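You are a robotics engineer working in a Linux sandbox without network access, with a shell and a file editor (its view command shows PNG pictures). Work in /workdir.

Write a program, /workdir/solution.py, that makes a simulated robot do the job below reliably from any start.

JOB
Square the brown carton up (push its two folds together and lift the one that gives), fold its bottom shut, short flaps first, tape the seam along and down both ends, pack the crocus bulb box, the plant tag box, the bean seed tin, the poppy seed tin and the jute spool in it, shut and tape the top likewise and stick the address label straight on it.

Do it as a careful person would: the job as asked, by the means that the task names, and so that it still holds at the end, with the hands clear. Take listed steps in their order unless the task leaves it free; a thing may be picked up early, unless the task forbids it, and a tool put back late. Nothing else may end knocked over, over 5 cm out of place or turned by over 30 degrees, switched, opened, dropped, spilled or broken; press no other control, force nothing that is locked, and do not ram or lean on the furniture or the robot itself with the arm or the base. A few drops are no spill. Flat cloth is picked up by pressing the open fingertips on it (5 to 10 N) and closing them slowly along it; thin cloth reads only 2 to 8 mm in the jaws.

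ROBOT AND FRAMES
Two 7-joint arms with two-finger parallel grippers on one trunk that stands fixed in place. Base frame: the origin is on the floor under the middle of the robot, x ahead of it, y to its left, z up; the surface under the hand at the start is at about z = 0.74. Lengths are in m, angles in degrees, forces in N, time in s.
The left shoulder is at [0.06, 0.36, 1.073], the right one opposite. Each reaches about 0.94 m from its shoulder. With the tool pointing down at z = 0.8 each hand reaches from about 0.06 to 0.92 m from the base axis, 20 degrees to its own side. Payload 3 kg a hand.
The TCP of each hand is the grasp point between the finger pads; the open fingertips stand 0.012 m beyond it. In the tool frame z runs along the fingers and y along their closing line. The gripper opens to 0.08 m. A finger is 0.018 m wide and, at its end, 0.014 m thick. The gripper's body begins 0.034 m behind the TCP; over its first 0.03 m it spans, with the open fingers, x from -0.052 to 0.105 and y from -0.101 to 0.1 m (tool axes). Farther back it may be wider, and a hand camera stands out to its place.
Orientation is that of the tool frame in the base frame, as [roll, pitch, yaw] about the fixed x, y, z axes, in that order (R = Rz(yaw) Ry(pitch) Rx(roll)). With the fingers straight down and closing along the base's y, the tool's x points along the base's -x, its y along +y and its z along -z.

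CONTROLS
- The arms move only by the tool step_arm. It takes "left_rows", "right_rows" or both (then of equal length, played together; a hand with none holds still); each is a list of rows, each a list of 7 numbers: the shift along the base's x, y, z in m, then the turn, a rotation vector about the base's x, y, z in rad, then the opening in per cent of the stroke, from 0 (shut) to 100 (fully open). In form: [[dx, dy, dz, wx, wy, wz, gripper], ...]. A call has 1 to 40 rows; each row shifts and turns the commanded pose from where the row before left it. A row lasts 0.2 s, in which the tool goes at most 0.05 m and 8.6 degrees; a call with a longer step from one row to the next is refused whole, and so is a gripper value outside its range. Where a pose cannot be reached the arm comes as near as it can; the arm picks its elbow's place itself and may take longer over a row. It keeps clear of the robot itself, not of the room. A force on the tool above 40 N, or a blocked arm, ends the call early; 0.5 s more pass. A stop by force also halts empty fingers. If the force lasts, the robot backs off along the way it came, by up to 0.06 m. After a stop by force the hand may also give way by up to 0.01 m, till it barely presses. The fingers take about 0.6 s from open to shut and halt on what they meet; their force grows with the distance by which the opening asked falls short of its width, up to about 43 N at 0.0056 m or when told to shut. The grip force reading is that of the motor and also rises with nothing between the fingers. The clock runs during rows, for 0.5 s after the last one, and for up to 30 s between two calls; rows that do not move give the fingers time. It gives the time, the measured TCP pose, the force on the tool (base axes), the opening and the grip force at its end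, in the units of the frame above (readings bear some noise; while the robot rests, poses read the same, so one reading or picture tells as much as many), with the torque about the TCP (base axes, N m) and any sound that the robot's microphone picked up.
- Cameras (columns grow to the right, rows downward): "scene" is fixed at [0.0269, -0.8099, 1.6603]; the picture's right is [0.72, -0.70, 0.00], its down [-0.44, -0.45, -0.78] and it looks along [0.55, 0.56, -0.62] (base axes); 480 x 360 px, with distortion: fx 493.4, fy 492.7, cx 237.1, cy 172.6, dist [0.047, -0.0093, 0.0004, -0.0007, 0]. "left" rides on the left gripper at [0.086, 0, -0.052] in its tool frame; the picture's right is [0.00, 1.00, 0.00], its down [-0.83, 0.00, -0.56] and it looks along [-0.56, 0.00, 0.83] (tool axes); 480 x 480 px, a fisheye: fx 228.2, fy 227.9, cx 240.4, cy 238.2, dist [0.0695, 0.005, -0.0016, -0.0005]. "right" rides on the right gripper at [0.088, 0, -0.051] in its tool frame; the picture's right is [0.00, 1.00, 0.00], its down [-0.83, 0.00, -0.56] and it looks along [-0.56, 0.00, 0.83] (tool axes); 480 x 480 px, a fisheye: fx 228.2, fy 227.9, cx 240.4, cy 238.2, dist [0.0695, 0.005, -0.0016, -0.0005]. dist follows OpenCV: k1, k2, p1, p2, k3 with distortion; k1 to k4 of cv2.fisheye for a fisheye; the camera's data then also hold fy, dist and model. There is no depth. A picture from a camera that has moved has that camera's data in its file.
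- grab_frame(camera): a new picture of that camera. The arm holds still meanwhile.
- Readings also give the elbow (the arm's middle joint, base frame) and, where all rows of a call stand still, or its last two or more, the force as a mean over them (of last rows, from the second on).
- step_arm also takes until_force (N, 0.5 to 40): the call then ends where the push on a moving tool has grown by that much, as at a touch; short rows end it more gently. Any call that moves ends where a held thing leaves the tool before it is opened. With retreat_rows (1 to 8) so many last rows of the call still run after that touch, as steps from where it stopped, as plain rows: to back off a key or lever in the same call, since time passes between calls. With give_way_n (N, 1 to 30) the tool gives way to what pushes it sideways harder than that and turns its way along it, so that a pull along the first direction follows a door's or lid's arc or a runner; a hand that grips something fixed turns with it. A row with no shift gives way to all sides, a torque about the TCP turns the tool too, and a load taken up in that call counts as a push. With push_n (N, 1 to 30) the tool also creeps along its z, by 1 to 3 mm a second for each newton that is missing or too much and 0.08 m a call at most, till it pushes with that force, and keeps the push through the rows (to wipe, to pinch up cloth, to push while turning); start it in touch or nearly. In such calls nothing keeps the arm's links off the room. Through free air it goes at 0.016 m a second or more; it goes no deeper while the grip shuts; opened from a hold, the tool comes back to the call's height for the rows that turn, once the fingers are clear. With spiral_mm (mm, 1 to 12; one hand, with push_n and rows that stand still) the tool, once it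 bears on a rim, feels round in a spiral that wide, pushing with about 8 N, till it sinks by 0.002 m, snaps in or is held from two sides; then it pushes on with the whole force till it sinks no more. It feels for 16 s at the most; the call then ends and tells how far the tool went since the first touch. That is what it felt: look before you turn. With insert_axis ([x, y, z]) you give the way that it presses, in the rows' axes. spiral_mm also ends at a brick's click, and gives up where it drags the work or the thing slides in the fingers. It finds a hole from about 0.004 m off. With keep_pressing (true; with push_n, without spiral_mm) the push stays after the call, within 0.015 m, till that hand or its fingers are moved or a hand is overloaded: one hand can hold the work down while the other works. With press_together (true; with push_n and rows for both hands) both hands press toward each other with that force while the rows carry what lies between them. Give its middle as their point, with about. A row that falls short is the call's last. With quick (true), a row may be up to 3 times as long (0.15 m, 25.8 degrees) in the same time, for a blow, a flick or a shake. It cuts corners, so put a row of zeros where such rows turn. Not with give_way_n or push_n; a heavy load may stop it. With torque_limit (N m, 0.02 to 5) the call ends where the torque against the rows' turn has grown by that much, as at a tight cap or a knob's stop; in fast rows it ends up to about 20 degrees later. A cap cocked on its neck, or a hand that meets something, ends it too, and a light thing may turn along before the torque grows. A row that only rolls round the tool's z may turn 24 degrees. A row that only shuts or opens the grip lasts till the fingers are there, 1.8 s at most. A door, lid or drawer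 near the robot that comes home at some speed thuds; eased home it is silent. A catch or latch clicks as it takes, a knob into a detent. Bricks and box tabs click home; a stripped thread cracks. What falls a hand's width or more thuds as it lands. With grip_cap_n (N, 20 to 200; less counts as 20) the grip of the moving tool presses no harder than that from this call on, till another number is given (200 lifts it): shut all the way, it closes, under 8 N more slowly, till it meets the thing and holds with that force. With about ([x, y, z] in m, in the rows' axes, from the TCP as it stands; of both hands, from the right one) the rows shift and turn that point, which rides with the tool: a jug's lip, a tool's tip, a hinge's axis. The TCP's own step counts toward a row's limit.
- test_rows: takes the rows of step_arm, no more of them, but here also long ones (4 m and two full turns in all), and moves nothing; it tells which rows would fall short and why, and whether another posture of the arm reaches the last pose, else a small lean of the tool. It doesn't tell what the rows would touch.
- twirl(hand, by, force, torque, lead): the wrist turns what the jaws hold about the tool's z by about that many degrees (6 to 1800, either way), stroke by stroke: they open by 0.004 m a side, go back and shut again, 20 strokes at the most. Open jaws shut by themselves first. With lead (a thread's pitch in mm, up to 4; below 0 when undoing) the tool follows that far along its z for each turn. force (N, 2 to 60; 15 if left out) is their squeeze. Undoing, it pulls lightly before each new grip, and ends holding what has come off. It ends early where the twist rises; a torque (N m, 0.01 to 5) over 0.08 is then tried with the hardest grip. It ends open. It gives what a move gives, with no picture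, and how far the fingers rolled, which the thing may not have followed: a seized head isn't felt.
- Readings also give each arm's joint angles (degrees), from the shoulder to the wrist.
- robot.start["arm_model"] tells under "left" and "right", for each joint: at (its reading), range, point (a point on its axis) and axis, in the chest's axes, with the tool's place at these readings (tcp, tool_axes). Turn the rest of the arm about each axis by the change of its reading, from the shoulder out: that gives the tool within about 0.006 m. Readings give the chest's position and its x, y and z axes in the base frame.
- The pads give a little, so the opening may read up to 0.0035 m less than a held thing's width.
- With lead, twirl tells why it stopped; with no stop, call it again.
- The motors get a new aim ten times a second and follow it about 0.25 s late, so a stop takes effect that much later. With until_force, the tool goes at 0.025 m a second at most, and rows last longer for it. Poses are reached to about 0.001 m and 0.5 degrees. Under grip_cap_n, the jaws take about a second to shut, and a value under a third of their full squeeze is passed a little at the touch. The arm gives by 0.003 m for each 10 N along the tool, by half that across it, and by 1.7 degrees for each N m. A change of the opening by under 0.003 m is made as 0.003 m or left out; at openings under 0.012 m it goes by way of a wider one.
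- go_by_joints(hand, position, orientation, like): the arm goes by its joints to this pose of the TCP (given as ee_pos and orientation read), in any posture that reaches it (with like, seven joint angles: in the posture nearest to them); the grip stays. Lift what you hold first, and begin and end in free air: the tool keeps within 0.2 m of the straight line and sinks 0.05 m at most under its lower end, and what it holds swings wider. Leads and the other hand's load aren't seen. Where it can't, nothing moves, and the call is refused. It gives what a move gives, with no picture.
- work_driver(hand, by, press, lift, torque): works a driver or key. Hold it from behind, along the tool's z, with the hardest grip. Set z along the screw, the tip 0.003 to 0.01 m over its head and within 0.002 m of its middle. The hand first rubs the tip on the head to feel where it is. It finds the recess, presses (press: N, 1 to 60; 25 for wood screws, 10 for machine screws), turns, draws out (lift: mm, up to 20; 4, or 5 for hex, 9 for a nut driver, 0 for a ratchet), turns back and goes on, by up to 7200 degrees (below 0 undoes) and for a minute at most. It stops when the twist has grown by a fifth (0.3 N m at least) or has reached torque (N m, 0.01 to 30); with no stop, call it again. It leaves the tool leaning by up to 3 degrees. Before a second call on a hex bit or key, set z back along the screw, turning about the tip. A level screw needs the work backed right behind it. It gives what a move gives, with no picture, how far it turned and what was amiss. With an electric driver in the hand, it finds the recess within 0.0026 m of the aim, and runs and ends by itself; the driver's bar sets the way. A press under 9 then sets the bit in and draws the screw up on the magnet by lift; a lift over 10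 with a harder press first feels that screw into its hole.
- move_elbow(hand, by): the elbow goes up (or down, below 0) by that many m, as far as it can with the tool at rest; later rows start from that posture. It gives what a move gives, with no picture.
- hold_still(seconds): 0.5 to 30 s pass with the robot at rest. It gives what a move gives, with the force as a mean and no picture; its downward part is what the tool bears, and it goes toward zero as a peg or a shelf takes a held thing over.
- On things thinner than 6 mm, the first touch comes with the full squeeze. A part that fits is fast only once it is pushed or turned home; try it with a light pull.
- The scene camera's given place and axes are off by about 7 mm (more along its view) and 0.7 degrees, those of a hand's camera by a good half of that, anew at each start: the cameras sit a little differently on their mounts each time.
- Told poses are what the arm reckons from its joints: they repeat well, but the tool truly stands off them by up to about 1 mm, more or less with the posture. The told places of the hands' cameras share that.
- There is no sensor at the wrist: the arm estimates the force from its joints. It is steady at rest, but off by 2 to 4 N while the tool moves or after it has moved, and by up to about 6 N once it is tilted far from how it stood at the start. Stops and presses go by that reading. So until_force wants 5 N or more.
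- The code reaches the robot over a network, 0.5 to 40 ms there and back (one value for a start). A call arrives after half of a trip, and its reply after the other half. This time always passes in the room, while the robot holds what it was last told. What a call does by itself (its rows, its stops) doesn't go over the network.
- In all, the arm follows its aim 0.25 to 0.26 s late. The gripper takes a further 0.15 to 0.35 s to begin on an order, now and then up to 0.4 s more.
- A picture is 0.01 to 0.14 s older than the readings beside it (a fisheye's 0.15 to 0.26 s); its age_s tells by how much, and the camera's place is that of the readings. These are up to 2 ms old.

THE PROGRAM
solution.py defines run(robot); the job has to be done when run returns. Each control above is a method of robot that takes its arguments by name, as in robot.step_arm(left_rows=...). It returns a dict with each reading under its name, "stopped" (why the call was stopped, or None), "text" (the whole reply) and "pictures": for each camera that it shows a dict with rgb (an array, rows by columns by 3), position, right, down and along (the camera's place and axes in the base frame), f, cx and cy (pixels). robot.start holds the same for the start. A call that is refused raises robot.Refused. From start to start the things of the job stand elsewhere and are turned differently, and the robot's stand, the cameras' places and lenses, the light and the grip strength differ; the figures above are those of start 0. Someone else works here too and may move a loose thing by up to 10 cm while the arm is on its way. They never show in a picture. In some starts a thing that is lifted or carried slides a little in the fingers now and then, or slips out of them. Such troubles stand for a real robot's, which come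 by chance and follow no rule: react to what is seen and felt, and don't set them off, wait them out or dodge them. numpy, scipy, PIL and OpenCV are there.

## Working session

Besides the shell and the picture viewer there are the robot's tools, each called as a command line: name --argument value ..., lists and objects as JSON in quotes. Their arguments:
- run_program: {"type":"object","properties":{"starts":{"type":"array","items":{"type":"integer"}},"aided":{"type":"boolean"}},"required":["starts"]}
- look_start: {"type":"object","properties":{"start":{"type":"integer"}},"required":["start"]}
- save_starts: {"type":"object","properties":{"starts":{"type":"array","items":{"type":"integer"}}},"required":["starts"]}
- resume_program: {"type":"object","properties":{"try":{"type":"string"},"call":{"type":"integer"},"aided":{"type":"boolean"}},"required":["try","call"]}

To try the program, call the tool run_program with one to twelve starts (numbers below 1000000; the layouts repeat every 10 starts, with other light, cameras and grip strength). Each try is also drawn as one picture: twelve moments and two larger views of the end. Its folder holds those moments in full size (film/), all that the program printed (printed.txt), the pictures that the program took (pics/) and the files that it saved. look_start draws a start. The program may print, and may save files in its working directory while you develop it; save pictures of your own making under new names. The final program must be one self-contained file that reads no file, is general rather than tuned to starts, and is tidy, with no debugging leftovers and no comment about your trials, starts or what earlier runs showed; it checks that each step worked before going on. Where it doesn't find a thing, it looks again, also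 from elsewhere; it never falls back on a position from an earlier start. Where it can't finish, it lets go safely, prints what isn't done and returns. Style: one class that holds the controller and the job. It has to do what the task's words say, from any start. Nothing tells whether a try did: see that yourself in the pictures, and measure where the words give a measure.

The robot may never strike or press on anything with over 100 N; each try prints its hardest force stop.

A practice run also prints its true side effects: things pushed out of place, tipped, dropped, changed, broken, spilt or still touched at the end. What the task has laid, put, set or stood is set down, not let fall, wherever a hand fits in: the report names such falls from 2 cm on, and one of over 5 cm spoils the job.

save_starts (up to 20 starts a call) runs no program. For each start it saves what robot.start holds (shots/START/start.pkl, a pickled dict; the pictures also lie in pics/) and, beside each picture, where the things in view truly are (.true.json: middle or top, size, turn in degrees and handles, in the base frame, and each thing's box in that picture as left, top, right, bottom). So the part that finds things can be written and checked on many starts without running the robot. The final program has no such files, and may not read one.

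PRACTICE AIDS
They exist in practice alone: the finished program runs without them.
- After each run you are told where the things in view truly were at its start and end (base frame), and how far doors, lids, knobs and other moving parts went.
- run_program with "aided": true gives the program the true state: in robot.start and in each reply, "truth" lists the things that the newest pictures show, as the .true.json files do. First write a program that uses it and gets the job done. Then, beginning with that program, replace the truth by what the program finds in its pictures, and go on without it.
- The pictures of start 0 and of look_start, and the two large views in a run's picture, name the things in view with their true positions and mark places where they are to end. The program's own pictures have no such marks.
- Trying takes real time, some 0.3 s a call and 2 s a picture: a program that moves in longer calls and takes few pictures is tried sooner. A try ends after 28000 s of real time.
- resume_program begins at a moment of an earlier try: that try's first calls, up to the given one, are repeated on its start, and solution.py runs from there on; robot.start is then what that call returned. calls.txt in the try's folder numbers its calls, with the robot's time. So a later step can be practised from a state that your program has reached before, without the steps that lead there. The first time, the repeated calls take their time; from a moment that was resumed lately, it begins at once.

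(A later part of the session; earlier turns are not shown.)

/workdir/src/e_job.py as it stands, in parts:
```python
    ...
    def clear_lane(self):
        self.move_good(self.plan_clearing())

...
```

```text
truly, parts that move: brown carton back wall turns from 90 (shut) to 0 (open) degrees: 178 at the start, 47 to 178 on the way, 90.8 at the end; brown carton right bottom flap turns from 90 (shut) to 0 (open) degrees: -0 at the start, -0.1 to 144.3 on the way, 89.8 at the end; brown carton back bottom flap turns from 90 (shut) to 0 (open) degrees: 0 at the start, -61.7 to 90.4 on the way, 90.1 at the end; brown carton back top flap turns from 90 (shut) to 0 (open) degrees: 0 at the start, -73.2 to 90.3 on the way, 90.3 at the end; brown carton front bottom flap turns from 90 (shut) to 0 (open) degrees: 0 at the start, -61.3 to 90.5 on the way, 90 at the end; brown carton front top flap turns from 90 (shut) to 0 (open) degrees: 0 at the start, -72.7 to 90.3 on the way, 90.2 at the end; brown carton left wall turns from 90 (shut) to 0 (open) degrees: 2 at the start, 2 to 133 on the way, 89.2 at the end; brown carton left bottom flap turns from 90 (shut) to 0 (open) degrees: 0 at the start, 0 to 154.2 on the way, 89.7 at the end
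pack one: a move ended early (stopped in row 3 (left hand): the held thing left the tool; the commanded pose is now the measured one)

start 232: the program ran to its end; ended at 928 s after 436 calls; force stops 0; side effects: none; picture: runs/103_start232/film.png
truly, at the start (base frame, m): brown carton middle [0.645, -0.111, 0.742], turned -72.0 degrees; crocus bulb box middle [0.615, 0.17, 0.76], turned 87.0 degrees; brown carton inside top [0.603, -0.124, 0.818], turned -72.0 degrees; plant tag box middle [0.596, 0.262, 0.752], turned -13.0 degrees; bean seed tin middle [0.651, 0.075, 0.756], turned -45.0 degrees; poppy seed tin middle [0.698, 0.336, 0.754], turned -123.0 degrees; jute spool middle [0.859, -0.169, 0.76], turned -98.0 degrees; address label middle [0.876, -0.299, 0.815], turned -107.0 degrees; brown carton left bottom flap middle [0.554, -0.103, 0.748], turned to 0.0 degrees (shut 90.0, open 0.0); brown carton left wall middle [0.634, -0.077, 0.748], turned to 2.0 degrees (shut 90.0, open 0.0); brown carton left top flap middle [0.715, -0.051, 0.748], turned to 0.0 degrees (shut 90.0, open 0.0); brown carton front bottom flap middle [0.561, -0.138, 0.742], turned to 0.0 degrees (shut 90.0, open 0.0); brown carton front top flap middle [0.73, -0.083, 0.742], turned to 0.0 degrees (shut 90.0, open 0.0)
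truly, at the end (base frame, m): brown carton middle [0.635, -0.141, 0.792], turned 164.0 degrees; address label middle [0.652, -0.064, 0.845], turned -106.0 degrees; brown carton back top flap middle [0.665, -0.029, 0.843], turned to 90.3 degrees (shut 90.0, open 0.0); brown carton front top flap middle [0.645, -0.104, 0.843], turned to 90.2 degrees (shut 90.0, open 0.0); brown carton right top flap middle [0.584, -0.046, 0.839], turned to 90.0 degrees (shut 90.0, open 0.0); brown carton left top flap middle [0.726, -0.086, 0.839], turned to 90.0 degrees (shut 90.0, open 0.0); brown carton back wall middle [0.675, 0.008, 0.792], turned to 90.6 degrees (shut 90.0, open 0.0); brown carton right wall middle [0.547, -0.036, 0.792], turned to 89.4 degrees (shut 90.0, open 0.0); brown carton left wall middle [0.763, -0.096, 0.792], turned to 89.4 degrees (shut 90.0, open 0.0); label feeder middle [0.901, -0.306, 0.777], turned -107.0 degrees; carton leaflet middle [0.997, 0.107, 0.873], turned -76.0 degrees; green tape gun middle [0.73, -0.508, 0.769], turned 21.0 degrees
truly, parts that move: brown carton left bottom flap turns from 90 (shut) to 0 (open) degrees: 0 at the start, 0 to 151.5 on the way, 89.7 at the end; brown carton left wall turns from 90 (shut) to 0 (open) degrees: 2 at the start, 2 to 133.4 on the way, 89.4 at the end; brown carton left top flap turns from 90 (shut) to 0 (open) degrees: 0 at the start, 0 to 146.1 on the way, 90 at the end; brown carton front bottom flap turns from 90 (shut) to 0 (open) degrees: 0 at the start, -61.7 to 90.4 on the way, 90 at the end; brown carton front top flap turns from 90 (shut) to 0 (open) degrees: 0 at the start, -78.2 to 90.3 on the way, 90.2 at the end; brown carton back bottom flap turns from 90 (shut) to 0 (open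) degrees: 0 at the start, -61.9 to 90.4 on the way, 90 at the end; brown carton right bottom flap turns from 90 (shut) to 0 (open) degrees: -0 at the start, -0 to 146.4 on the way, 89.8 at the end; brown carton back wall turns from 90 (shut) to 0 (open) degrees: 178 at the start, 46.6 to 178 on the way, 90.6 at the end

start 200: the program ran to its end; ended at 923 s after 433 calls; force stops 0; side effects: none; picture: runs/103_start200/film.png
truly, at the start (base frame, m): brown carton middle [0.654, -0.068, 0.742], turned -94.0 degrees; crocus bulb box middle [0.714, 0.325, 0.76], turned -13.0 degrees; brown carton inside top [0.61, -0.065, 0.818], turned -94.0 degrees; plant tag box middle [0.835, 0.181, 0.752], turned -32.0 degrees; bean seed tin middle [0.621, 0.165, 0.756], turned -88.0 degrees; poppy seed tin middle [0.894, 0.074, 0.754], turned -84.0 degrees; jute spool middle [0.742, 0.123, 0.76], turned 45.0 degrees; address label middle [0.91, -0.312, 0.815], turned -73.0 degrees; brown carton back bottom flap middle [0.554, -0.211, 0.751], turned to 0.0 degrees (shut 90.0, open 0.0); brown carton back wall middle [0.643, -0.218, 0.751], turned to 178.0 degrees (shut 90.0, open 0.0); brown carton front bottom flap middle [0.565, -0.062, 0.742], turned to 0.0 degrees (shut 90.0, open 0.0); brown carton left bottom flap middle [0.572, -0.027, 0.748], turned to 0.0 degrees (shut 90.0, open 0.0); brown carton back top flap middle [0.731, -0.224, 0.751], turned to 0.0 degrees (shut 90.0, open 0.0); brown carton left wall middle [0.657, -0.033, 0.748], turned to 2.0 degrees (shut 90.0, open 0.0); brown carton front top flap middle [0.743, -0.075, 0.742], turned to 0.0 degrees (shut 90.0, open 0.0); brown carton left top flap middle [0.741, -0.04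, 0.748], turned to 0.0 degrees (shut 90.0, open 0.0)
truly, at the end (base frame, m): brown carton middle [0.623, -0.216, 0.792], turned 164.0 degrees; address label middle [0.641, -0.14, 0.845], turned -107.0 degrees; brown carton back top flap middle [0.652, -0.104, 0.843], turned to 90.3 degrees (shut 90.0, open 0.0); brown carton front top flap middle [0.633, -0.179, 0.843], turned to 90.3 degrees (shut 90.0, open 0.0); brown carton right top flap middle [0.572, -0.121, 0.839], turned to 90.0 degrees (shut 90.0, open 0.0); brown carton left top flap middle [0.713, -0.162, 0.839], turned to 90.0 degrees (shut 90.0, open 0.0); brown carton back wall middle [0.662, -0.067, 0.792], turned to 91.1 degrees (shut 90.0, open 0.0); brown carton right wall middle [0.535, -0.111, 0.792], turned to 88.9 degrees (shut 90.0, open 0.0); brown carton left wall middle [0.75, -0.172, 0.792], turned to 88.9 degrees (shut 90.0, open 0.0); green tape gun middle [0.73, -0.526, 0.769], turned 24.0 degrees; label feeder middle [0.935, -0.305, 0.777], turned -73.0 degrees
truly, parts that move: brown carton back bottom flap turns from 90 (shut) to 0 (open) degrees: 0 at the start, -62 to 90.4 on the way, 90 at the end; brown carton back wall turns from 90 (shut) to 0 (open) degrees: 178 at the start, 47.1 to 178 on the way, 91.1 at the end; brown carton front bottom flap turns from 90 (shut) to 0 (open) degrees: 0 at the start, -61.9 to 90.4 on the way, 90 at the end; brown carton left bottom flap turns from 90 (shut) to 0 (open) degrees: 0 at the start, 0 to 152.4 on the way, 89.7 at the end; brown carton back top flap turns from 90 (shut) to 0 (open) degrees: 0 at the start, -72.3 to 90.3 on the way, 90.3 at the end; brown carton left wall turns from 90 (shut) to 0 (open) degrees: 2 at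 the start, 2 to 132.9 on the way, 88.9 at the end; brown carton front top flap turns from 90 (shut) to 0 (open) degrees: 0 at the start, -75.8 to 90.3 on the way, 90.3 at the end; brown carton left top flap turns from 90 (shut) to 0 (open) degrees: 0 at the start, 0 to 146.2 on the way, 90 at the end

start 358: the program ran to its end; ended at 940 s after 444 calls; force stops 0; side effects: none; picture: runs/103_start358/film.png
truly, at the start (base frame, m): brown carton middle [0.744, -0.077, 0.742], turned -83.0 degrees; crocus bulb box middle [0.64, 0.165, 0.76], turned 43.0 degrees; brown carton inside top [0.699, -0.083, 0.818], turned -83.0 degrees; plant tag box middle [0.777, 0.121, 0.752], turned -81.0 degrees; bean seed tin middle [0.897, 0.138, 0.756], turned 4.0 degrees; poppy seed tin middle [0.793, 0.271, 0.754], turned -57.0 degrees; jute spool middle [0.58, 0.055, 0.76], turned 91.0 degrees; address label middle [0.955, -0.297, 0.815], turned -117.0 degrees; brown carton back bottom flap middle [0.674, -0.237, 0.751], turned to 0.0 degrees (shut 90.0, open 0.0); brown carton right bottom flap middle [0.682, -0.271, 0.744], turned to -0.0 degrees (shut 90.0, open 0.0); brown carton front bottom flap middle [0.655, -0.088, 0.742], turned to 0.0 degrees (shut 90.0, open 0.0); brown carton left bottom flap middle [0.655, -0.053, 0.748], turned to 0.0 degrees (shut 90.0, open 0.0); brown carton back wall middle [0.762, -0.226, 0.751], turned to 178.0 degrees (shut 90.0, open 0.0); brown carton right wall middle [0.766, -0.261, 0.744], turned to 2.0 degrees (shut 90.0, open 0.0); brown carton left wall middle [0.739, -0.043, 0.748], turned to 2.0 degrees (shut 90.0, open 0.0); brown carton left top flap middle [0.824, -0.032, 0.748], turned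 to 0.0 degrees (shut 90.0, open 0.0)
truly, at the end (base frame, m): brown carton middle [0.652, -0.121, 0.792], turned 164.0 degrees; address label middle [0.672, -0.044, 0.845], turned -107.0 degrees; brown carton front top flap middle [0.663, -0.084, 0.843], turned to 90.2 degrees (shut 90.0, open 0.0); brown carton back top flap middle [0.682, -0.009, 0.843], turned to 90.3 degrees (shut 90.0, open 0.0); brown carton right top flap middle [0.602, -0.026, 0.839], turned to 90.0 degrees (shut 90.0, open 0.0); brown carton left top flap middle [0.743, -0.068, 0.839], turned to 90.0 degrees (shut 90.0, open 0.0); brown carton back wall middle [0.693, 0.027, 0.792], turned to 90.9 degrees (shut 90.0, open 0.0); brown carton right wall middle [0.565, -0.015, 0.792], turned to 89.1 degrees (shut 90.0, open 0.0); brown carton left wall middle [0.78, -0.078, 0.792], turned to 89.1 degrees (shut 90.0, open 0.0); label feeder middle [0.978, -0.308, 0.777], turned -116.0 degrees
truly, parts that move: brown carton back bottom flap turns from 90 (shut) to 0 (open) degrees: 0 at the start, -61.4 to 90.4 on the way, 90 at the end; brown carton right bottom flap turns from 90 (shut) to 0 (open) degrees: -0 at the start, -0 to 143.5 on the way, 89.7 at the end; brown carton front bottom flap turns from 90 (shut) to 0 (open) degrees: 0 at the start, -61.7 to 90.4 on the way, 90 at the end; brown carton left bottom flap turns from 90 (shut) to 0 (open) degrees: 0 at the start, 0 to 152.2 on the way, 89.7 at the end; brown carton back wall turns from 90 (shut) to 0 (open) degrees: 178 at the start, 45.7 to 178 on the way, 90.9 at the end; brown carton right wall turns from 90 (shut) to 0 (open) degrees: 2 at the start, 2 to 134.3 on the way, 89.1 at the end; brown carton left wall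 turns from 90 (shut) to 0 (open) degrees: 2 at the start, 2 to 134.3 on the way, 89.1 at the end; brown carton left top flap turns from 90 (shut) to 0 (open) degrees: 0 at the start, 0 to 146.1 on the way, 90 at the end

start 294: the program ran to its end; ended at 916 s after 435 calls; force stops 0; side effects: none; picture: runs/103_start294/film.png
truly, at the start (base frame, m): brown carton middle [0.744, -0.136, 0.742], turned -94.0 degrees; crocus bulb box middle [0.707, 0.041, 0.76], turned 19.0 degrees; brown carton inside top [0.699, -0.133, 0.818], turned -94.0 degrees; plant tag box middle [0.678, 0.152, 0.752], turned -76.0 degrees; bean seed tin middle [0.766, 0.197, 0.756], turned -2.0 degrees; poppy seed tin middle [0.799, 0.102, 0.754], turned 127.0 degrees; jute spool middle [0.936, -0.211, 0.76], turned -64.0 degrees; address label middle [0.919, -0.362, 0.815], turned -93.0 degrees; brown carton back bottom flap middle [0.645, -0.28, 0.751], turned to 0.0 degrees (shut 90.0, open 0.0); brown carton right bottom flap middle [0.647, -0.315, 0.744], turned to -0.0 degrees (shut 90.0, open 0.0); brown carton back wall middle [0.734, -0.286, 0.751], turned to 178.0 degrees (shut 90.0, open 0.0); brown carton right wall middle [0.731, -0.321, 0.744], turned to 2.0 degrees (shut 90.0, open 0.0); brown carton front bottom flap middle [0.655, -0.13, 0.742], turned to 0.0 degrees (shut 90.0, open 0.0); brown carton left bottom flap middle [0.661, -0.096, 0.748], turned to 0.0 degrees (shut 90.0, open 0.0); brown carton back top flap middle [0.822, -0.292, 0.751], turned to 0.0 degrees (shut 90.0, open 0.0); brown carton right top flap middle [0.816, -0.327, 0.744], turned to -0.0 degrees (shut 90.0, open 0.0)
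truly, at the end (base frame, m): brown carton middle [0.621, -0.216, 0.792], turned 165.0 degrees; address label middle [0.639, -0.14, 0.845], turned -107.0 degrees; brown carton back top flap middle [0.652, -0.104, 0.843], turned to 90.3 degrees (shut 90.0, open 0.0); brown carton front top flap middle [0.632, -0.179, 0.843], turned to 90.3 degrees (shut 90.0, open 0.0); brown carton right top flap middle [0.571, -0.122, 0.839], turned to 90.0 degrees (shut 90.0, open 0.0); brown carton left top flap middle [0.713, -0.161, 0.839], turned to 90.0 degrees (shut 90.0, open 0.0); brown carton back wall middle [0.662, -0.067, 0.792], turned to 90.3 degrees (shut 90.0, open 0.0); brown carton right wall middle [0.534, -0.112, 0.792], turned to 89.7 degrees (shut 90.0, open 0.0); brown carton left wall middle [0.749, -0.171, 0.792], turned to 89.7 degrees (shut 90.0, open 0.0); green tape gun middle [0.753, -0.543, 0.769], turned 13.0 degrees; label feeder middle [0.945, -0.363, 0.777], turned -93.0 degrees
truly, parts that move: brown carton back bottom flap turns from 90 (shut) to 0 (open) degrees: 0 at the start, -61.8 to 90.4 on the way, 90 at the end; brown carton right bottom flap turns from 90 (shut) to 0 (open) degrees: -0 at the start, -0 to 146.2 on the way, 89.7 at the end; brown carton back wall turns from 90 (shut) to 0 (open) degrees: 178 at the start, 46.4 to 178 on the way, 90.3 at the end; brown carton right wall turns from 90 (shut) to 0 (open) degrees: 2 at the start, 2 to 133.6 on the way, 89.7 at the end; brown carton front bottom flap turns from 90 (shut) to 0 (open) degrees: 0 at the start, -61.5 to 90.4 on the way, 90 at the end; brown carton left bottom flap turns from 90 (shut) to 0 (open) degrees: 0 at the start, 0 to 149.7 on the way, 89.7 at the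 end; brown carton back top flap turns from 90 (shut) to 0 (open) degrees: 0 at the start, -71.3 to 90.3 on the way, 90.3 at the end; brown carton right top flap turns from 90 (shut) to 0 (open) degrees: -0 at the start, -0 to 140.9 on the way, 90 at the end

start 100: the program ran to its end; ended at 899 s after 425 calls; force stops 0; side effects: none; picture: runs/103_start100/film.png
truly, at the start (base frame, m): brown carton middle [0.654, -0.068, 0.742], turned -94.0 degrees; crocus bulb box middle [0.714, 0.325, 0.76], turned -13.0 degrees; brown carton inside top [0.61, -0.065, 0.818], turned -94.0 degrees; plant tag box middle [0.835, 0.181, 0.752], turned -32.0 degrees; bean seed tin middle [0.621, 0.165, 0.756], turned -88.0 degrees; poppy seed tin middle [0.894, 0.074, 0.754], turned -84.0 degrees; jute spool middle [0.742, 0.123, 0.76], turned 45.0 degrees; address label middle [0.91, -0.312, 0.815], turned -73.0 degrees; brown carton back wall middle [0.643, -0.218, 0.751], turned to 178.0 degrees (shut 90.0, open 0.0); brown carton back bottom flap middle [0.554, -0.211, 0.751], turned to 0.0 degrees (shut 90.0, open 0.0); brown carton back top flap middle [0.731, -0.224, 0.751], turned to 0.0 degrees (shut 90.0, open 0.0); green tape gun middle [0.729, -0.527, 0.769], turned 24.0 degrees; brown carton front bottom flap middle [0.565, -0.062, 0.742], turned to 0.0 degrees (shut 90.0, open 0.0); brown carton left wall middle [0.657, -0.033, 0.748], turned to 2.0 degrees (shut 90.0, open 0.0); brown carton left bottom flap middle [0.572, -0.027, 0.748], turned to 0.0 degrees (shut 90.0, open 0.0); brown carton front top flap middle [0.743, -0.075, 0.742], turned to 0.0 degrees (shut 90.0, open 0.0)
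truly, at the end (base frame, m): brown carton middle [0.622, -0.216, 0.792], turned 164.0 degrees; address label middle [0.642, -0.141, 0.845], turned -107.0 degrees; brown carton front top flap middle [0.633, -0.179, 0.843], turned to 90.3 degrees (shut 90.0, open 0.0); brown carton back top flap middle [0.652, -0.104, 0.843], turned to 90.3 degrees (shut 90.0, open 0.0); brown carton right top flap middle [0.571, -0.121, 0.839], turned to 90.0 degrees (shut 90.0, open 0.0); brown carton left top flap middle [0.713, -0.162, 0.839], turned to 90.0 degrees (shut 90.0, open 0.0); brown carton back wall middle [0.662, -0.067, 0.792], turned to 90.7 degrees (shut 90.0, open 0.0); brown carton right wall middle [0.535, -0.111, 0.792], turned to 89.3 degrees (shut 90.0, open 0.0); brown carton left wall middle [0.75, -0.172, 0.792], turned to 89.3 degrees (shut 90.0, open 0.0); green tape gun middle [0.732, -0.526, 0.769], turned 24.0 degrees; label feeder middle [0.935, -0.305, 0.777], turned -72.0 degrees
truly, parts that move: brown carton back wall turns from 90 (shut) to 0 (open) degrees: 178 at the start, 46.1 to 178 on the way, 90.7 at the end; brown carton back bottom flap turns from 90 (shut) to 0 (open) degrees: 0 at the start, -61.9 to 90.4 on the way, 90 at the end; brown carton back top flap turns from 90 (shut) to 0 (open) degrees: 0 at the start, -71.3 to 90.3 on the way, 90.3 at the end; brown carton front bottom flap turns from 90 (shut) to 0 (open) degrees: 0 at the start, -61.7 to 90.4 on the way, 90 at the end; brown carton left wall turns from 90 (shut) to 0 (open) degrees: 2 at the start, 2 to 133.9 on the way, 89.3 at the end; brown carton left bottom flap turns from 90 (shut) to 0 (open) degrees: 0 at the start, 0 to 150.4 on the way, 89.7 at the end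; brown carton front top flap turns from 90 (shut) to 0 (open) degrees: 0 at the start, -77.6 to 90.3 on the way, 90.3 at the end; brown carton left top flap turns from 90 (shut) to 0 (open) degrees: 0 at the start, 0 to 146.1 on the way, 90 at the end

start 332: the program ran to its end; ended at 914 s after 432 calls; force stops 0; side effects: none; picture: runs/103_start332/film.png
truly, at the start (base frame, m): brown carton middle [0.645, -0.111, 0.742], turned -72.0 degrees; crocus bulb box middle [0.615, 0.17, 0.76], turned 87.0 degrees; brown carton inside top [0.603, -0.124, 0.818], turned -72.0 degrees; plant tag box middle [0.596, 0.262, 0.752], turned -13.0 degrees; bean seed tin middle [0.651, 0.075, 0.756], turned -45.0 degrees; poppy seed tin middle [0.698, 0.336, 0.754], turned -123.0 degrees; jute spool middle [0.859, -0.169, 0.76], turned -98.0 degrees; address label middle [0.876, -0.299, 0.815], turned -107.0 degrees; brown carton back bottom flap middle [0.607, -0.281, 0.751], turned to 0.0 degrees (shut 90.0, open 0.0); brown carton right bottom flap middle [0.621, -0.313, 0.744], turned to -0.0 degrees (shut 90.0, open 0.0); brown carton back wall middle [0.691, -0.253, 0.751], turned to 178.0 degrees (shut 90.0, open 0.0); brown carton right wall middle [0.702, -0.287, 0.744], turned to 2.0 degrees (shut 90.0, open 0.0); brown carton front bottom flap middle [0.561, -0.138, 0.742], turned to 0.0 degrees (shut 90.0, open 0.0); brown carton back top flap middle [0.776, -0.226, 0.751], turned to 0.0 degrees (shut 90.0, open 0.0); brown carton right top flap middle [0.783, -0.26, 0.744], turned to -0.0 degrees (shut 90.0, open 0.0); green tape gun middle [0.729, -0.509, 0.769], turned 21.0 degrees
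truly, at the end (base frame, m): brown carton middle [0.634, -0.14, 0.792], turned 164.0 degrees; address label middle [0.653, -0.065, 0.845], turned -106.0 degrees; brown carton back top flap middle [0.664, -0.029, 0.843], turned to 90.3 degrees (shut 90.0, open 0.0); brown carton front top flap middle [0.644, -0.103, 0.843], turned to 90.2 degrees (shut 90.0, open 0.0); brown carton right top flap middle [0.583, -0.046, 0.839], turned to 90.0 degrees (shut 90.0, open 0.0); brown carton left top flap middle [0.725, -0.086, 0.839], turned to 90.0 degrees (shut 90.0, open 0.0); brown carton back wall middle [0.675, 0.008, 0.792], turned to 90.2 degrees (shut 90.0, open 0.0); brown carton right wall middle [0.546, -0.036, 0.792], turned to 89.8 degrees (shut 90.0, open 0.0); brown carton left wall middle [0.762, -0.096, 0.792], turned to 89.8 degrees (shut 90.0, open 0.0); label feeder middle [0.901, -0.306, 0.777], turned -107.0 degrees; carton leaflet middle [0.997, 0.107, 0.873], turned -76.0 degrees; green tape gun middle [0.731, -0.506, 0.769], turned 21.0 degrees
truly, parts that move: brown carton back bottom flap turns from 90 (shut) to 0 (open) degrees: 0 at the start, -62 to 90.4 on the way, 90 at the end; brown carton right bottom flap turns from 90 (shut) to 0 (open) degrees: -0 at the start, -0.1 to 144.5 on the way, 89.7 at the end; brown carton back wall turns from 90 (shut) to 0 (open) degrees: 178 at the start, 46.9 to 178 on the way, 90.2 at the end; brown carton right wall turns from 90 (shut) to 0 (open) degrees: 2 at the start, 2 to 133.1 on the way, 89.8 at the end; brown carton front bottom flap turns from 90 (shut) to 0 (open) degrees: 0 at the start, -61.4 to 90.5 on the way, 90 at the end; brown carton back top flap turns from 90 (shut) to 0 (open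) degrees: 0 at the start, -72.4 to 90.3 on the way, 90.3 at the end; brown carton right top flap turns from 90 (shut) to 0 (open) degrees: -0 at the start, -0 to 140.8 on the way, 90 at the end; brown carton left wall turns from 90 (shut) to 0 (open) degrees: 2 at the start, 2 to 133.1 on the way, 89.8 at the end

start 344: the program ran to its end; ended at 935 s after 443 calls; force stops 0; side effects: none; picture: runs/103_start344/film.png
truly, at the start (base frame, m): brown carton middle [0.744, -0.136, 0.742], turned -94.0 degrees; crocus bulb box middle [0.707, 0.041, 0.76], turned 19.0 degrees; brown carton inside top [0.699, -0.133, 0.818], turned -94.0 degrees; plant tag box middle [0.678, 0.152, 0.752], turned -76.0 degrees; bean seed tin middle [0.766, 0.197, 0.756], turned -2.0 degrees; poppy seed tin middle [0.799, 0.102, 0.754], turned 127.0 degrees; jute spool middle [0.936, -0.211, 0.76], turned -64.0 degrees; address label middle [0.919, -0.361, 0.815], turned -93.0 degrees; brown carton back bottom flap middle [0.645, -0.28, 0.751], turned to 0.0 degrees (shut 90.0, open 0.0); brown carton right bottom flap middle [0.647, -0.315, 0.744], turned to -0.0 degrees (shut 90.0, open 0.0); brown carton front bottom flap middle [0.655, -0.13, 0.742], turned to 0.0 degrees (shut 90.0, open 0.0); brown carton left bottom flap middle [0.661, -0.095, 0.748], turned to 0.0 degrees (shut 90.0, open 0.0); brown carton back wall middle [0.734, -0.286, 0.751], turned to 178.0 degrees (shut 90.0, open 0.0); brown carton left wall middle [0.746, -0.101, 0.748], turned to 2.0 degrees (shut 90.0, open 0.0)
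truly, at the end (base frame, m): brown carton middle [0.626, -0.217, 0.792], turned 165.0 degrees; address label middle [0.643, -0.139, 0.845], turned -106.0 degrees; brown carton front top flap middle [0.636, -0.18, 0.843], turned to 90.2 degrees (shut 90.0, open 0.0); brown carton back top flap middle [0.654, -0.105, 0.843], turned to 90.3 degrees (shut 90.0, open 0.0); brown carton left top flap middle [0.716, -0.162, 0.839], turned to 90.0 degrees (shut 90.0, open 0.0); brown carton right top flap middle [0.574, -0.122, 0.839], turned to 90.0 degrees (shut 90.0, open 0.0); brown carton back wall middle [0.664, -0.068, 0.792], turned to 90.9 degrees (shut 90.0, open 0.0); brown carton left wall middle [0.753, -0.172, 0.792], turned to 89.1 degrees (shut 90.0, open 0.0); brown carton right wall middle [0.537, -0.113, 0.792], turned to 89.1 degrees (shut 90.0, open 0.0); green tape gun middle [0.752, -0.544, 0.769], turned 14.0 degrees; label feeder middle [0.945, -0.363, 0.777], turned -93.0 degrees
truly, parts that move: brown carton back bottom flap turns from 90 (shut) to 0 (open) degrees: 0 at the start, -61.6 to 90.4 on the way, 90 at the end; brown carton right bottom flap turns from 90 (shut) to 0 (open) degrees: -0 at the start, -0 to 144.2 on the way, 89.9 at the end; brown carton front bottom flap turns from 90 (shut) to 0 (open) degrees: 0 at the start, -61.9 to 90.4 on the way, 90 at the end; brown carton left bottom flap turns from 90 (shut) to 0 (open) degrees: 0 at the start, 0 to 151.4 on the way, 89.7 at the end; brown carton back wall turns from 90 (shut) to 0 (open) degrees: 178 at the start, 47.1 to 178 on the way, 90.9 at the end; brown carton left wall turns from 90 (shut) to 0 (open) degrees: 2 at the start, 2 to 132.9 on the way, 89.1 at the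 end; brown carton back top flap turns from 90 (shut) to 0 (open) degrees: 0 at the start, -71.7 to 90.3 on the way, 90.3 at the end; brown carton left top flap turns from 90 (shut) to 0 (open) degrees: 0 at the start, 0 to 146.1 on the way, 90 at the end

start 239: the program ran to its end; ended at 971 s after 451 calls; force stops 1, the hardest at 40 N; side effects: none; picture: runs/103_start239/film.png
truly, at the start (base frame, m): brown carton middle [0.728, 0.071, 0.742], turned -106.0 degrees; crocus bulb box middle [0.93, 0.218, 0.76], turned 172.0 degrees; brown carton inside top [0.685, 0.082, 0.818], turned -106.0 degrees; plant tag box middle [0.613, 0.383, 0.752], turned 63.0 degrees; bean seed tin middle [0.562, 0.209, 0.756], turned 5.0 degrees; poppy seed tin middle [0.842, 0.354, 0.754], turned -168.0 degrees; jute spool middle [0.721, 0.302, 0.76], turned -94.0 degrees; address label middle [0.903, -0.227, 0.815], turned -92.0 degrees; brown carton back bottom flap middle [0.603, -0.05, 0.751], turned to 0.0 degrees (shut 90.0, open 0.0); brown carton right bottom flap middle [0.597, -0.085, 0.744], turned to -0.0 degrees (shut 90.0, open 0.0); brown carton back wall middle [0.688, -0.074, 0.751], turned to 178.0 degrees (shut 90.0, open 0.0); brown carton front bottom flap middle [0.643, 0.094, 0.742], turned to 0.0 degrees (shut 90.0, open 0.0); brown carton left bottom flap middle [0.656, 0.127, 0.748], turned to 0.0 degrees (shut 90.0, open 0.0); brown carton back top flap middle [0.774, -0.098, 0.751], turned to 0.0 degrees (shut 90.0, open 0.0); brown carton left wall middle [0.738, 0.104, 0.748], turned to 2.0 degrees (shut 90.0, open 0.0)
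truly, at the end (base frame, m): brown carton middle [0.64, -0.1, 0.792], turned 163.0 degrees; address label middle [0.658, -0.024, 0.845], turned -106.0 degrees; brown carton front top flap middle [0.651, -0.063, 0.843], turned to 90.2 degrees (shut 90.0, open 0.0); brown carton back top flap middle [0.673, 0.011, 0.843], turned to 90.3 degrees (shut 90.0, open 0.0); brown carton right top flap middle [0.591, -0.005, 0.839], turned to 90.0 degrees (shut 90.0, open 0.0); brown carton left top flap middle [0.733, -0.047, 0.839], turned to 90.0 degrees (shut 90.0, open 0.0); brown carton back wall middle [0.684, 0.047, 0.792], turned to 89.9 degrees (shut 90.0, open 0.0); brown carton right wall middle [0.555, 0.006, 0.792], turned to 90.1 degrees (shut 90.0, open 0.0); brown carton left wall middle [0.769, -0.058, 0.792], turned to 90.1 degrees (shut 90.0, open 0.0); label feeder middle [0.929, -0.228, 0.777], turned -92.0 degrees; green tape gun middle [0.803, -0.407, 0.769], turned 10.0 degrees
truly, parts that move: brown carton back bottom flap turns from 90 (shut) to 0 (open) degrees: 0 at the start, -61.6 to 90.4 on the way, 90 at the end; brown carton right bottom flap turns from 90 (shut) to 0 (open) degrees: -0 at the start, -0.1 to 144.6 on the way, 89.9 at the end; brown carton back wall turns from 90 (shut) to 0 (open) degrees: 178 at the start, 46.5 to 178 on the way, 89.9 at the end; brown carton front bottom flap turns from 90 (shut) to 0 (open) degrees: 0 at the start, -61.4 to 90.4 on the way, 90 at the end; brown carton left bottom flap turns from 90 (shut) to 0 (open) degrees: 0 at the start, 0 to 152.5 on the way, 89.7 at the end; brown carton back top flap turns from 90 (shut) to 0 (open) degrees: 0 at the start, -73.4 to 90.3 on the way, 90.3 at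 the end; brown carton left wall turns from 90 (shut) to 0 (open) degrees: 2 at the start, 2 to 133.5 on the way, 90.1 at the end; brown carton left top flap turns from 90 (shut) to 0 (open) degrees: 0 at the start, 0 to 146.1 on the way, 90 at the end
stick label: a move ended early (stopped in row 3 (right hand): the force on the tool passed its limit at 40 N (the readings are from after the stop); the commanded pose is now the measured one)

start 291: the program ran to its end; ended at 1080 s after 502 calls; force stops 0; side effects: none; picture: runs/103_start291/film.png
truly, at the start (base frame, m): brown carton middle [0.661, -0.138, 0.742], turned -93.0 degrees; crocus bulb box middle [0.569, 0.177, 0.76], turned 48.0 degrees; brown carton inside top [0.616, -0.136, 0.818], turned -93.0 degrees; plant tag box middle [0.695, 0.247, 0.752], turned 155.0 degrees; bean seed tin middle [0.57, 0.3, 0.756], turned 150.0 degrees; poppy seed tin middle [0.88, -0.035, 0.754], turned 147.0 degrees; jute spool middle [0.861, 0.175, 0.76], turned 18.0 degrees; address label middle [0.94, -0.28, 0.815], turned -90.0 degrees; brown carton back bottom flap middle [0.564, -0.284, 0.751], turned to 0.0 degrees (shut 90.0, open 0.0); brown carton back wall middle [0.653, -0.288, 0.751], turned to 178.0 degrees (shut 90.0, open 0.0); brown carton front bottom flap middle [0.572, -0.134, 0.742], turned to 0.0 degrees (shut 90.0, open 0.0); brown carton back top flap middle [0.742, -0.292, 0.751], turned to 0.0 degrees (shut 90.0, open 0.0); brown carton left bottom flap middle [0.577, -0.099, 0.748], turned to 0.0 degrees (shut 90.0, open 0.0); brown carton left wall middle [0.662, -0.103, 0.748], turned to 2.0 degrees (shut 90.0, open 0.0); brown carton front top flap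 middle [0.749, -0.143, 0.742], turned to 0.0 degrees (shut 90.0, open 0.0); brown carton left top flap middle [0.747, -0.107, 0.748], turned to 0.0 degrees (shut 90.0, open 0.0)
truly, at the end (base frame, m): brown carton middle [0.633, -0.142, 0.792], turned 163.0 degrees; address label middle [0.652, -0.066, 0.845], turned -108.0 degrees; brown carton back top flap middle [0.664, -0.03, 0.843], turned to 90.3 degrees (shut 90.0, open 0.0); brown carton front top flap middle [0.644, -0.105, 0.843], turned to 90.3 degrees (shut 90.0, open 0.0); brown carton right top flap middle [0.583, -0.046, 0.839], turned to 90.0 degrees (shut 90.0, open 0.0); brown carton left top flap middle [0.724, -0.09, 0.839], turned to 90.0 degrees (shut 90.0, open 0.0); brown carton back wall middle [0.675, 0.006, 0.792], turned to 91.0 degrees (shut 90.0, open 0.0); brown carton right wall middle [0.547, -0.035, 0.792], turned to 89.0 degrees (shut 90.0, open 0.0); brown carton left wall middle [0.761, -0.1, 0.792], turned to 89.0 degrees (shut 90.0, open 0.0); green tape gun middle [0.736, -0.482, 0.769], turned 5.0 degrees; label feeder middle [0.966, -0.28, 0.777], turned -90.0 degrees
truly, parts that move: brown carton back bottom flap turns from 90 (shut) to 0 (open) degrees: 0 at the start, -61.4 to 90.4 on the way, 90 at the end; brown carton back wall turns from 90 (shut) to 0 (open) degrees: 178 at the start, 47.3 to 178 on the way, 91 at the end; brown carton front bottom flap turns from 90 (shut) to 0 (open) degrees: 0 at the start, -61.2 to 90.4 on the way, 90 at the end; brown carton back top flap turns from 90 (shut) to 0 (open) degrees: 0 at the start, -70.1 to 90.3 on the way, 90.3 at the end; brown carton left bottom flap turns from 90 (shut) to 0 (open) degrees: 0 at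 the start, 0 to 150.9 on the way, 89.7 at the end; brown carton left wall turns from 90 (shut) to 0 (open) degrees: 2 at the start, 2 to 132.7 on the way, 89 at the end; brown carton front top flap turns from 90 (shut) to 0 (open) degrees: 0 at the start, -77.6 to 90.3 on the way, 90.3 at the end; brown carton left top flap turns from 90 (shut) to 0 (open) degrees: 0 at the start, 0 to 146.2 on the way, 90 at the end
clear lane: a move ended early (out of reach)
clear lane: a move ended early (out of reach)
```

```bash
cd /workdir
grep -E "^(SEE|STEP|MISHAP)" runs/103_start57/log.txt | cut -c1-170 | sed -n '22,62p'; echo; grep -B14 -A6 "^MISHAP" runs/103_start239/log.txt | cut -c1-230; cat /tmp/s1.txt | cut -c1-400
```

```text
STEP fold_short_flaps call 62
SEE 74 carton (0.640,-0.140,-39) up sh90 f[-33, 88, -33, 88] m0.73 err -0,-0,-0,1,1,0,1,-4 0s
STEP raise_long_flaps call 74
SEE 88 carton (0.640,-0.140,-16) up sh87 f[-2, 88, 0, 88] m0.71 err 0,0,0,-1,-1,0,2,-4 0s
STEP fold_long_flaps call 88
SEE 97 carton (0.640,-0.141,-17) up sh88 f[58, 89, 55, 89] m0.64 err -1,-2,-2,0,5,0,2,-3 16s
STEP tape_seam call 97
SEE 101 gun  (0.726,-0.517,7) m0.88 err 2,1,-0 0s
SEE 103 fitted gun m0.90 d1 0s
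SEE 109 gun_in_hand [ 2.209 -0.005] 0s
SEE 112 gun_in_hand [ 7.077 -0.008] 0s
SEE 154 gun  (0.730,-0.514,7) m0.86 err 2,2,0 0s
SEE 158 carton (0.642,-0.140,-18) up sh86 f[17, 10, 31, 11] m0.63 err 1,-1,-3,-1,-74,-80,-60,-81 16s
STEP square_tube call 158
MISHAP a move ended early (stopped in row 2 (left hand): the arm was blocked (arm near the other  [('square_tube', 1197), ('guide', 1177)]
STEP recover call 161
SEE 174 carton (0.642,-0.138,-16) up sh86 f[83, 16, 71, 36] m0.56 err 0,0,-1,-1,-8,-74,-19,-57 DOUBT 14s
SEE 177 gun  (0.731,-0.515,7) m0.77 no truth 0s
SEE 177 feeder  (0.933,-0.279,6) m0.81 err -2,2,-0 0s
SEE 177 good crocus (0.828,0.230,90) m1.00 err -0,4,-2 1s
SEE 177 good plant  (0.609,0.365,104) m0.97 err 3,-1,-0 1s
SEE 177 good bean s (0.667,0.198,0) m0.83 err 2,0 0s
SEE 177 good poppy  (0.737,0.115,0) m0.89 err 2,-2 0s
SEE 177 good jute s (0.666,-0.436,0) m0.87 err -0,3 1s
STEP square_tube call 177
MISHAP a move ended early (stopped in row 1 (left hand): the arm was blocked (arm near the other  [('square_tube', 1197), ('guide', 1177)]
STEP recover call 179
SEE 192 carton (0.643,-0.138,-15) up sh86 f[83, 32, 80, 34] m0.54 err 1,1,-0,-2,-8,-58,-10,-58 DOUBT 16s
SEE 195 gun  (0.731,-0.515,7) m0.80 no truth 0s
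SEE 195 feeder  (0.934,-0.279,6) m0.77 err -1,2,0 0s
SEE 195 good crocus (0.828,0.230,90) m1.00 err -0,4,-2 1s
SEE 195 good plant  (0.609,0.365,105) m0.90 err 3,-1,1 1s
SEE 195 good bean s (0.667,0.198,0) m0.87 err 2,-0 0s
SEE 195 good poppy  (0.737,0.115,0) m0.84 err 2,-2 0s
SEE 195 good jute s (0.666,-0.436,0) m0.89 err 0,3 1s
STEP square_tube call 195
MISHAP a move ended early (stopped in row 12 (left hand): the arm was blocked (arm near the other [('square_tube', 1197), ('guide', 1177)]
STEP recover call 196
SEE 209 carton (0.642,-0.138,-16) up sh86 f[83, 35, 80, 42] m0.55 err 0,0,-1,-1,-8,-56,-10,-50 DOUBT 16s
SEE 212 gun  (0.731,-0.515,7) m0.81 no truth 0s
SEE 212 feeder  (0.934,-0.279,6) m0.83 err -1,2,-0 0s

  386 push_aside:1784 t838 l [640,221,1059] F[-1,1,1] w79.6/0 j[17,9,-4,109,1,62,13] | r [613,-239,827] F[0,2,2] w79.7/0 j[-31,35,42,122,-39,38,-35] 
  387 push_aside:1786 t841 r [634,-110,826] F[1,0,1] w79.7/0 j[-15,43,41,108,-40,44,-25] 
  388 push_aside:1787 t842 r [632,-124,826] F[1,3,1] w79.7/0 j[-17,42,41,110,-39,43,-26] 
  389 see_carton:997 t844 l [640,220,1059] F[-1,2,2] w79.6/0 j[17,9,-4,109,1,62,13] | r [632,-125,884] F[0,1,0] w79.7/0 j[-21,36,47,110,-35,48,-29] 
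  390 see_carton:1000 t847 l [659,94,1019] F[-1,1,1] w79.6/0 j[18,21,6,97,-3,62,-64] | r [659,-146,1021] F[1,2,-1] w79.7/0 j[-29,29,56,101,-26,64,-54] 
SEE 392 carton (0.662,-0.026,-18) upT sh89 f[90, 90, 90, 90] m0.75 err -0,-0,-1,-1,-0,0,-0,0 0s
SEE 392 label_on_carton None 0s
STEP stick_label call 392
  393 take_label:1794 t851 l [640,220,1060] F[-2,0,0] w79.6/0 j[18,9,-5,109,1,62,13] | r [789,-223,976] F[1,3,0] w79.7/0 j[-23,36,38,99,-55,30,-40] 
SEE 394 feeder  (0.902,-0.228,-0) m0.72 err -1,-1,2 0s
  395 take_label:1796 t854 r [818,-227,823] F[0,4,0] w26.0/0 j[-9,53,21,85,-135,18,35] 
  396 take_label:1797 t855 r [853,-227,823] F[0,3,0] w26.0/0 j[-7,59,19,75,-126,14,26] 
  397 take_label:1798 t856 r [852,-227,829] F[-1,4,-3] w11.1/0 j[-7,58,18,76,-125,14,25] 
  398 take_label:1799 t858 r [853,-226,836] F[-1,4,-2] w0.3/42 j[-8,57,18,76,-125,14,25] !! ['stopped in row 3 (right hand): the force on the tool passed its limit at 40 N (the readings are from after the stop); the commanded pose
MISHAP a move ended early (stopped in row 3 (right hand): the force on the tool passed its limit  [('stick_label', 1817), ('take_label', 1799)]
PRINT stick label: a move ended early (stopped in row 3 (right hand): the force on the tool passed its limit at 40 N (the readings are from after the stop); the commanded pose is now the measured one)
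STEP recover call 398
  400 withdraw:936 t859 r [853,-227,836] F[1,3,-2] w24.3/0 j[-8,57,18,76,-125,14,25] 
  401 withdraw:937 t860 r [820,-227,859] F[1,3,-2] w24.3/0 j[-9,49,20,87,-130,16,32] 
  402 withdraw:938 t862 r [821,-226,1039] F[0,4,-2] w24.3/0 j[-9,31,18,95,-89,10,-4] 
  403 withdraw:936 t863 l [640,220,1060] F[0,2,1] w79.6/0 j[18,9,-5,109,1,62,13] 
090_start40 mild left | 
090_start40 mild right | 
090_start42 mild left | 
090_start42 mild right | 
090_start43 mild left | 442 carton: right-42 far-56 left-16
090_start43 mild right | 230 out plant : FALSE
090_start44 mild left | 
090_start44 mild right | 
090_start45 mild left | 399 carton: right-17 left-14
090_start45 mild right | 
090_start47 mild left | 
090_start47 mild right | 
090_start48 mild left | 
090_start48 mild right | 
090_start49 mild left | 
090_start49 mild right | 
```

```bash
cd /workdir; grep -B9 -A2 "^MISHAP" runs/103_start291/log.txt | cut -c1-420; grep -E "^(GOOD|STEP)" runs/103_start291/log.txt | head -12
```

```text
SEE 15 good poppy  (0.901,-0.087,0) m1.00 err -1,-3 0s
  16 move_good:1729 t28 r [898,-90,812] F[-1,-1,-2] w80.1/0 j[-4,82,38,55,-31,9,-198] 
SEE 17 fitted poppy  m1.00 d1 0s
  18 move_good:1734 t30 r [897,-88,803] F[-2,3,0] w67.1/0 j[-3,83,38,53,-31,9,-198] 
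  19 approach:852 t32 r [897,-88,762] F[0,1,-2] w67.1/0 j[-1,91,41,44,-30,10,-203] 
  20 take:857 t34 r [897,-88,762] F[-1,2,-2] w42.6/20 j[-1,91,41,44,-30,10,-203] 
  21 put_down:922 t35 r [896,-89,792] F[-2,2,-1] w42.6/20 j[-3,85,39,51,-31,9,-199] 
  22 put_down:923 t42 r [627,-591,961] F[0,1,-1] w42.6/20 j[-108,99,90,121,-76,51,-208] !! ['right hand out of reach, approached as far as the arm can: row 28 (row 28: joint 2, 7 at its end (1 is at the shoulder); short by 0.011 m and 1.0 degrees)']
  23 put_down:923 t43 r [628,-589,942] F[0,0,-1] w42.6/20 j[-108,99,88,121,-78,49,-209] !! ['right hand out of reach, approached as far as the arm can: row 2 (row 2: joint 2, 7 at its end (1 is at the shoulder); short by 0.021 m and 1.0 degrees)']
MISHAP a move ended early (out of reach) [('clear_lane', 1754), ('move_good', 2028), ('move_good', 1743), ('put_down', 923)]
PRINT clear lane: a move ended early (out of reach)
STEP recover call 23
--
SEE 47 good poppy  (0.903,-0.088,0) m1.00 err 0,-2 0s
  48 move_good:1729 t97 r [899,-90,811] F[-1,0,-2] w79.6/0 j[-6,85,43,52,-41,11,-193] 
SEE 49 fitted poppy  m1.00 d0 0s
  50 move_good:1734 t99 r [899,-90,802] F[-1,1,0] w66.6/0 j[-5,86,43,51,-41,11,-194] 
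  51 approach:852 t101 r [900,-89,762] F[1,1,-1] w66.6/0 j[-2,94,46,41,-39,12,-200] 
  52 take:857 t104 r [899,-90,762] F[1,0,-1] w42.6/20 j[-2,94,46,41,-39,12,-200] 
  53 put_down:922 t105 r [899,-90,792] F[-1,2,-1] w42.6/20 j[-5,88,43,49,-41,11,-195] 
  54 put_down:923 t111 r [627,-591,960] F[-2,1,-3] w42.6/20 j[-108,99,90,121,-76,51,-209] !! ['right hand out of reach, approached as far as the arm can: row 28 (row 28: joint 2, 7 at its end (1 is at the shoulder); short by 0.011 m and 1.0 degrees)']
  55 put_down:923 t112 r [628,-589,942] F[1,2,-2] w42.6/21 j[-108,99,88,121,-78,49,-209] !! ['right hand out of reach, approached as far as the arm can: row 2 (row 2: joint 2, 7 at its end (1 is at the shoulder); short by 0.021 m and 1.0 degrees)']
MISHAP a move ended early (out of reach) [('clear_lane', 1754), ('move_good', 2028), ('move_good', 1743), ('put_down', 923)]
PRINT clear lane: a move ended early (out of reach)
STEP recover call 55
STEP survey call 0
STEP clear_lane call 9
GOOD poppy seed tin right None 5
STEP clear_lane call 13
GOOD poppy seed tin right None 5
STEP recover call 23
STEP clear_lane call 45
GOOD poppy seed tin right None 7
STEP recover call 55
STEP clear_lane call 77
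GOOD poppy seed tin right None 7
STEP open_tube call 89
```

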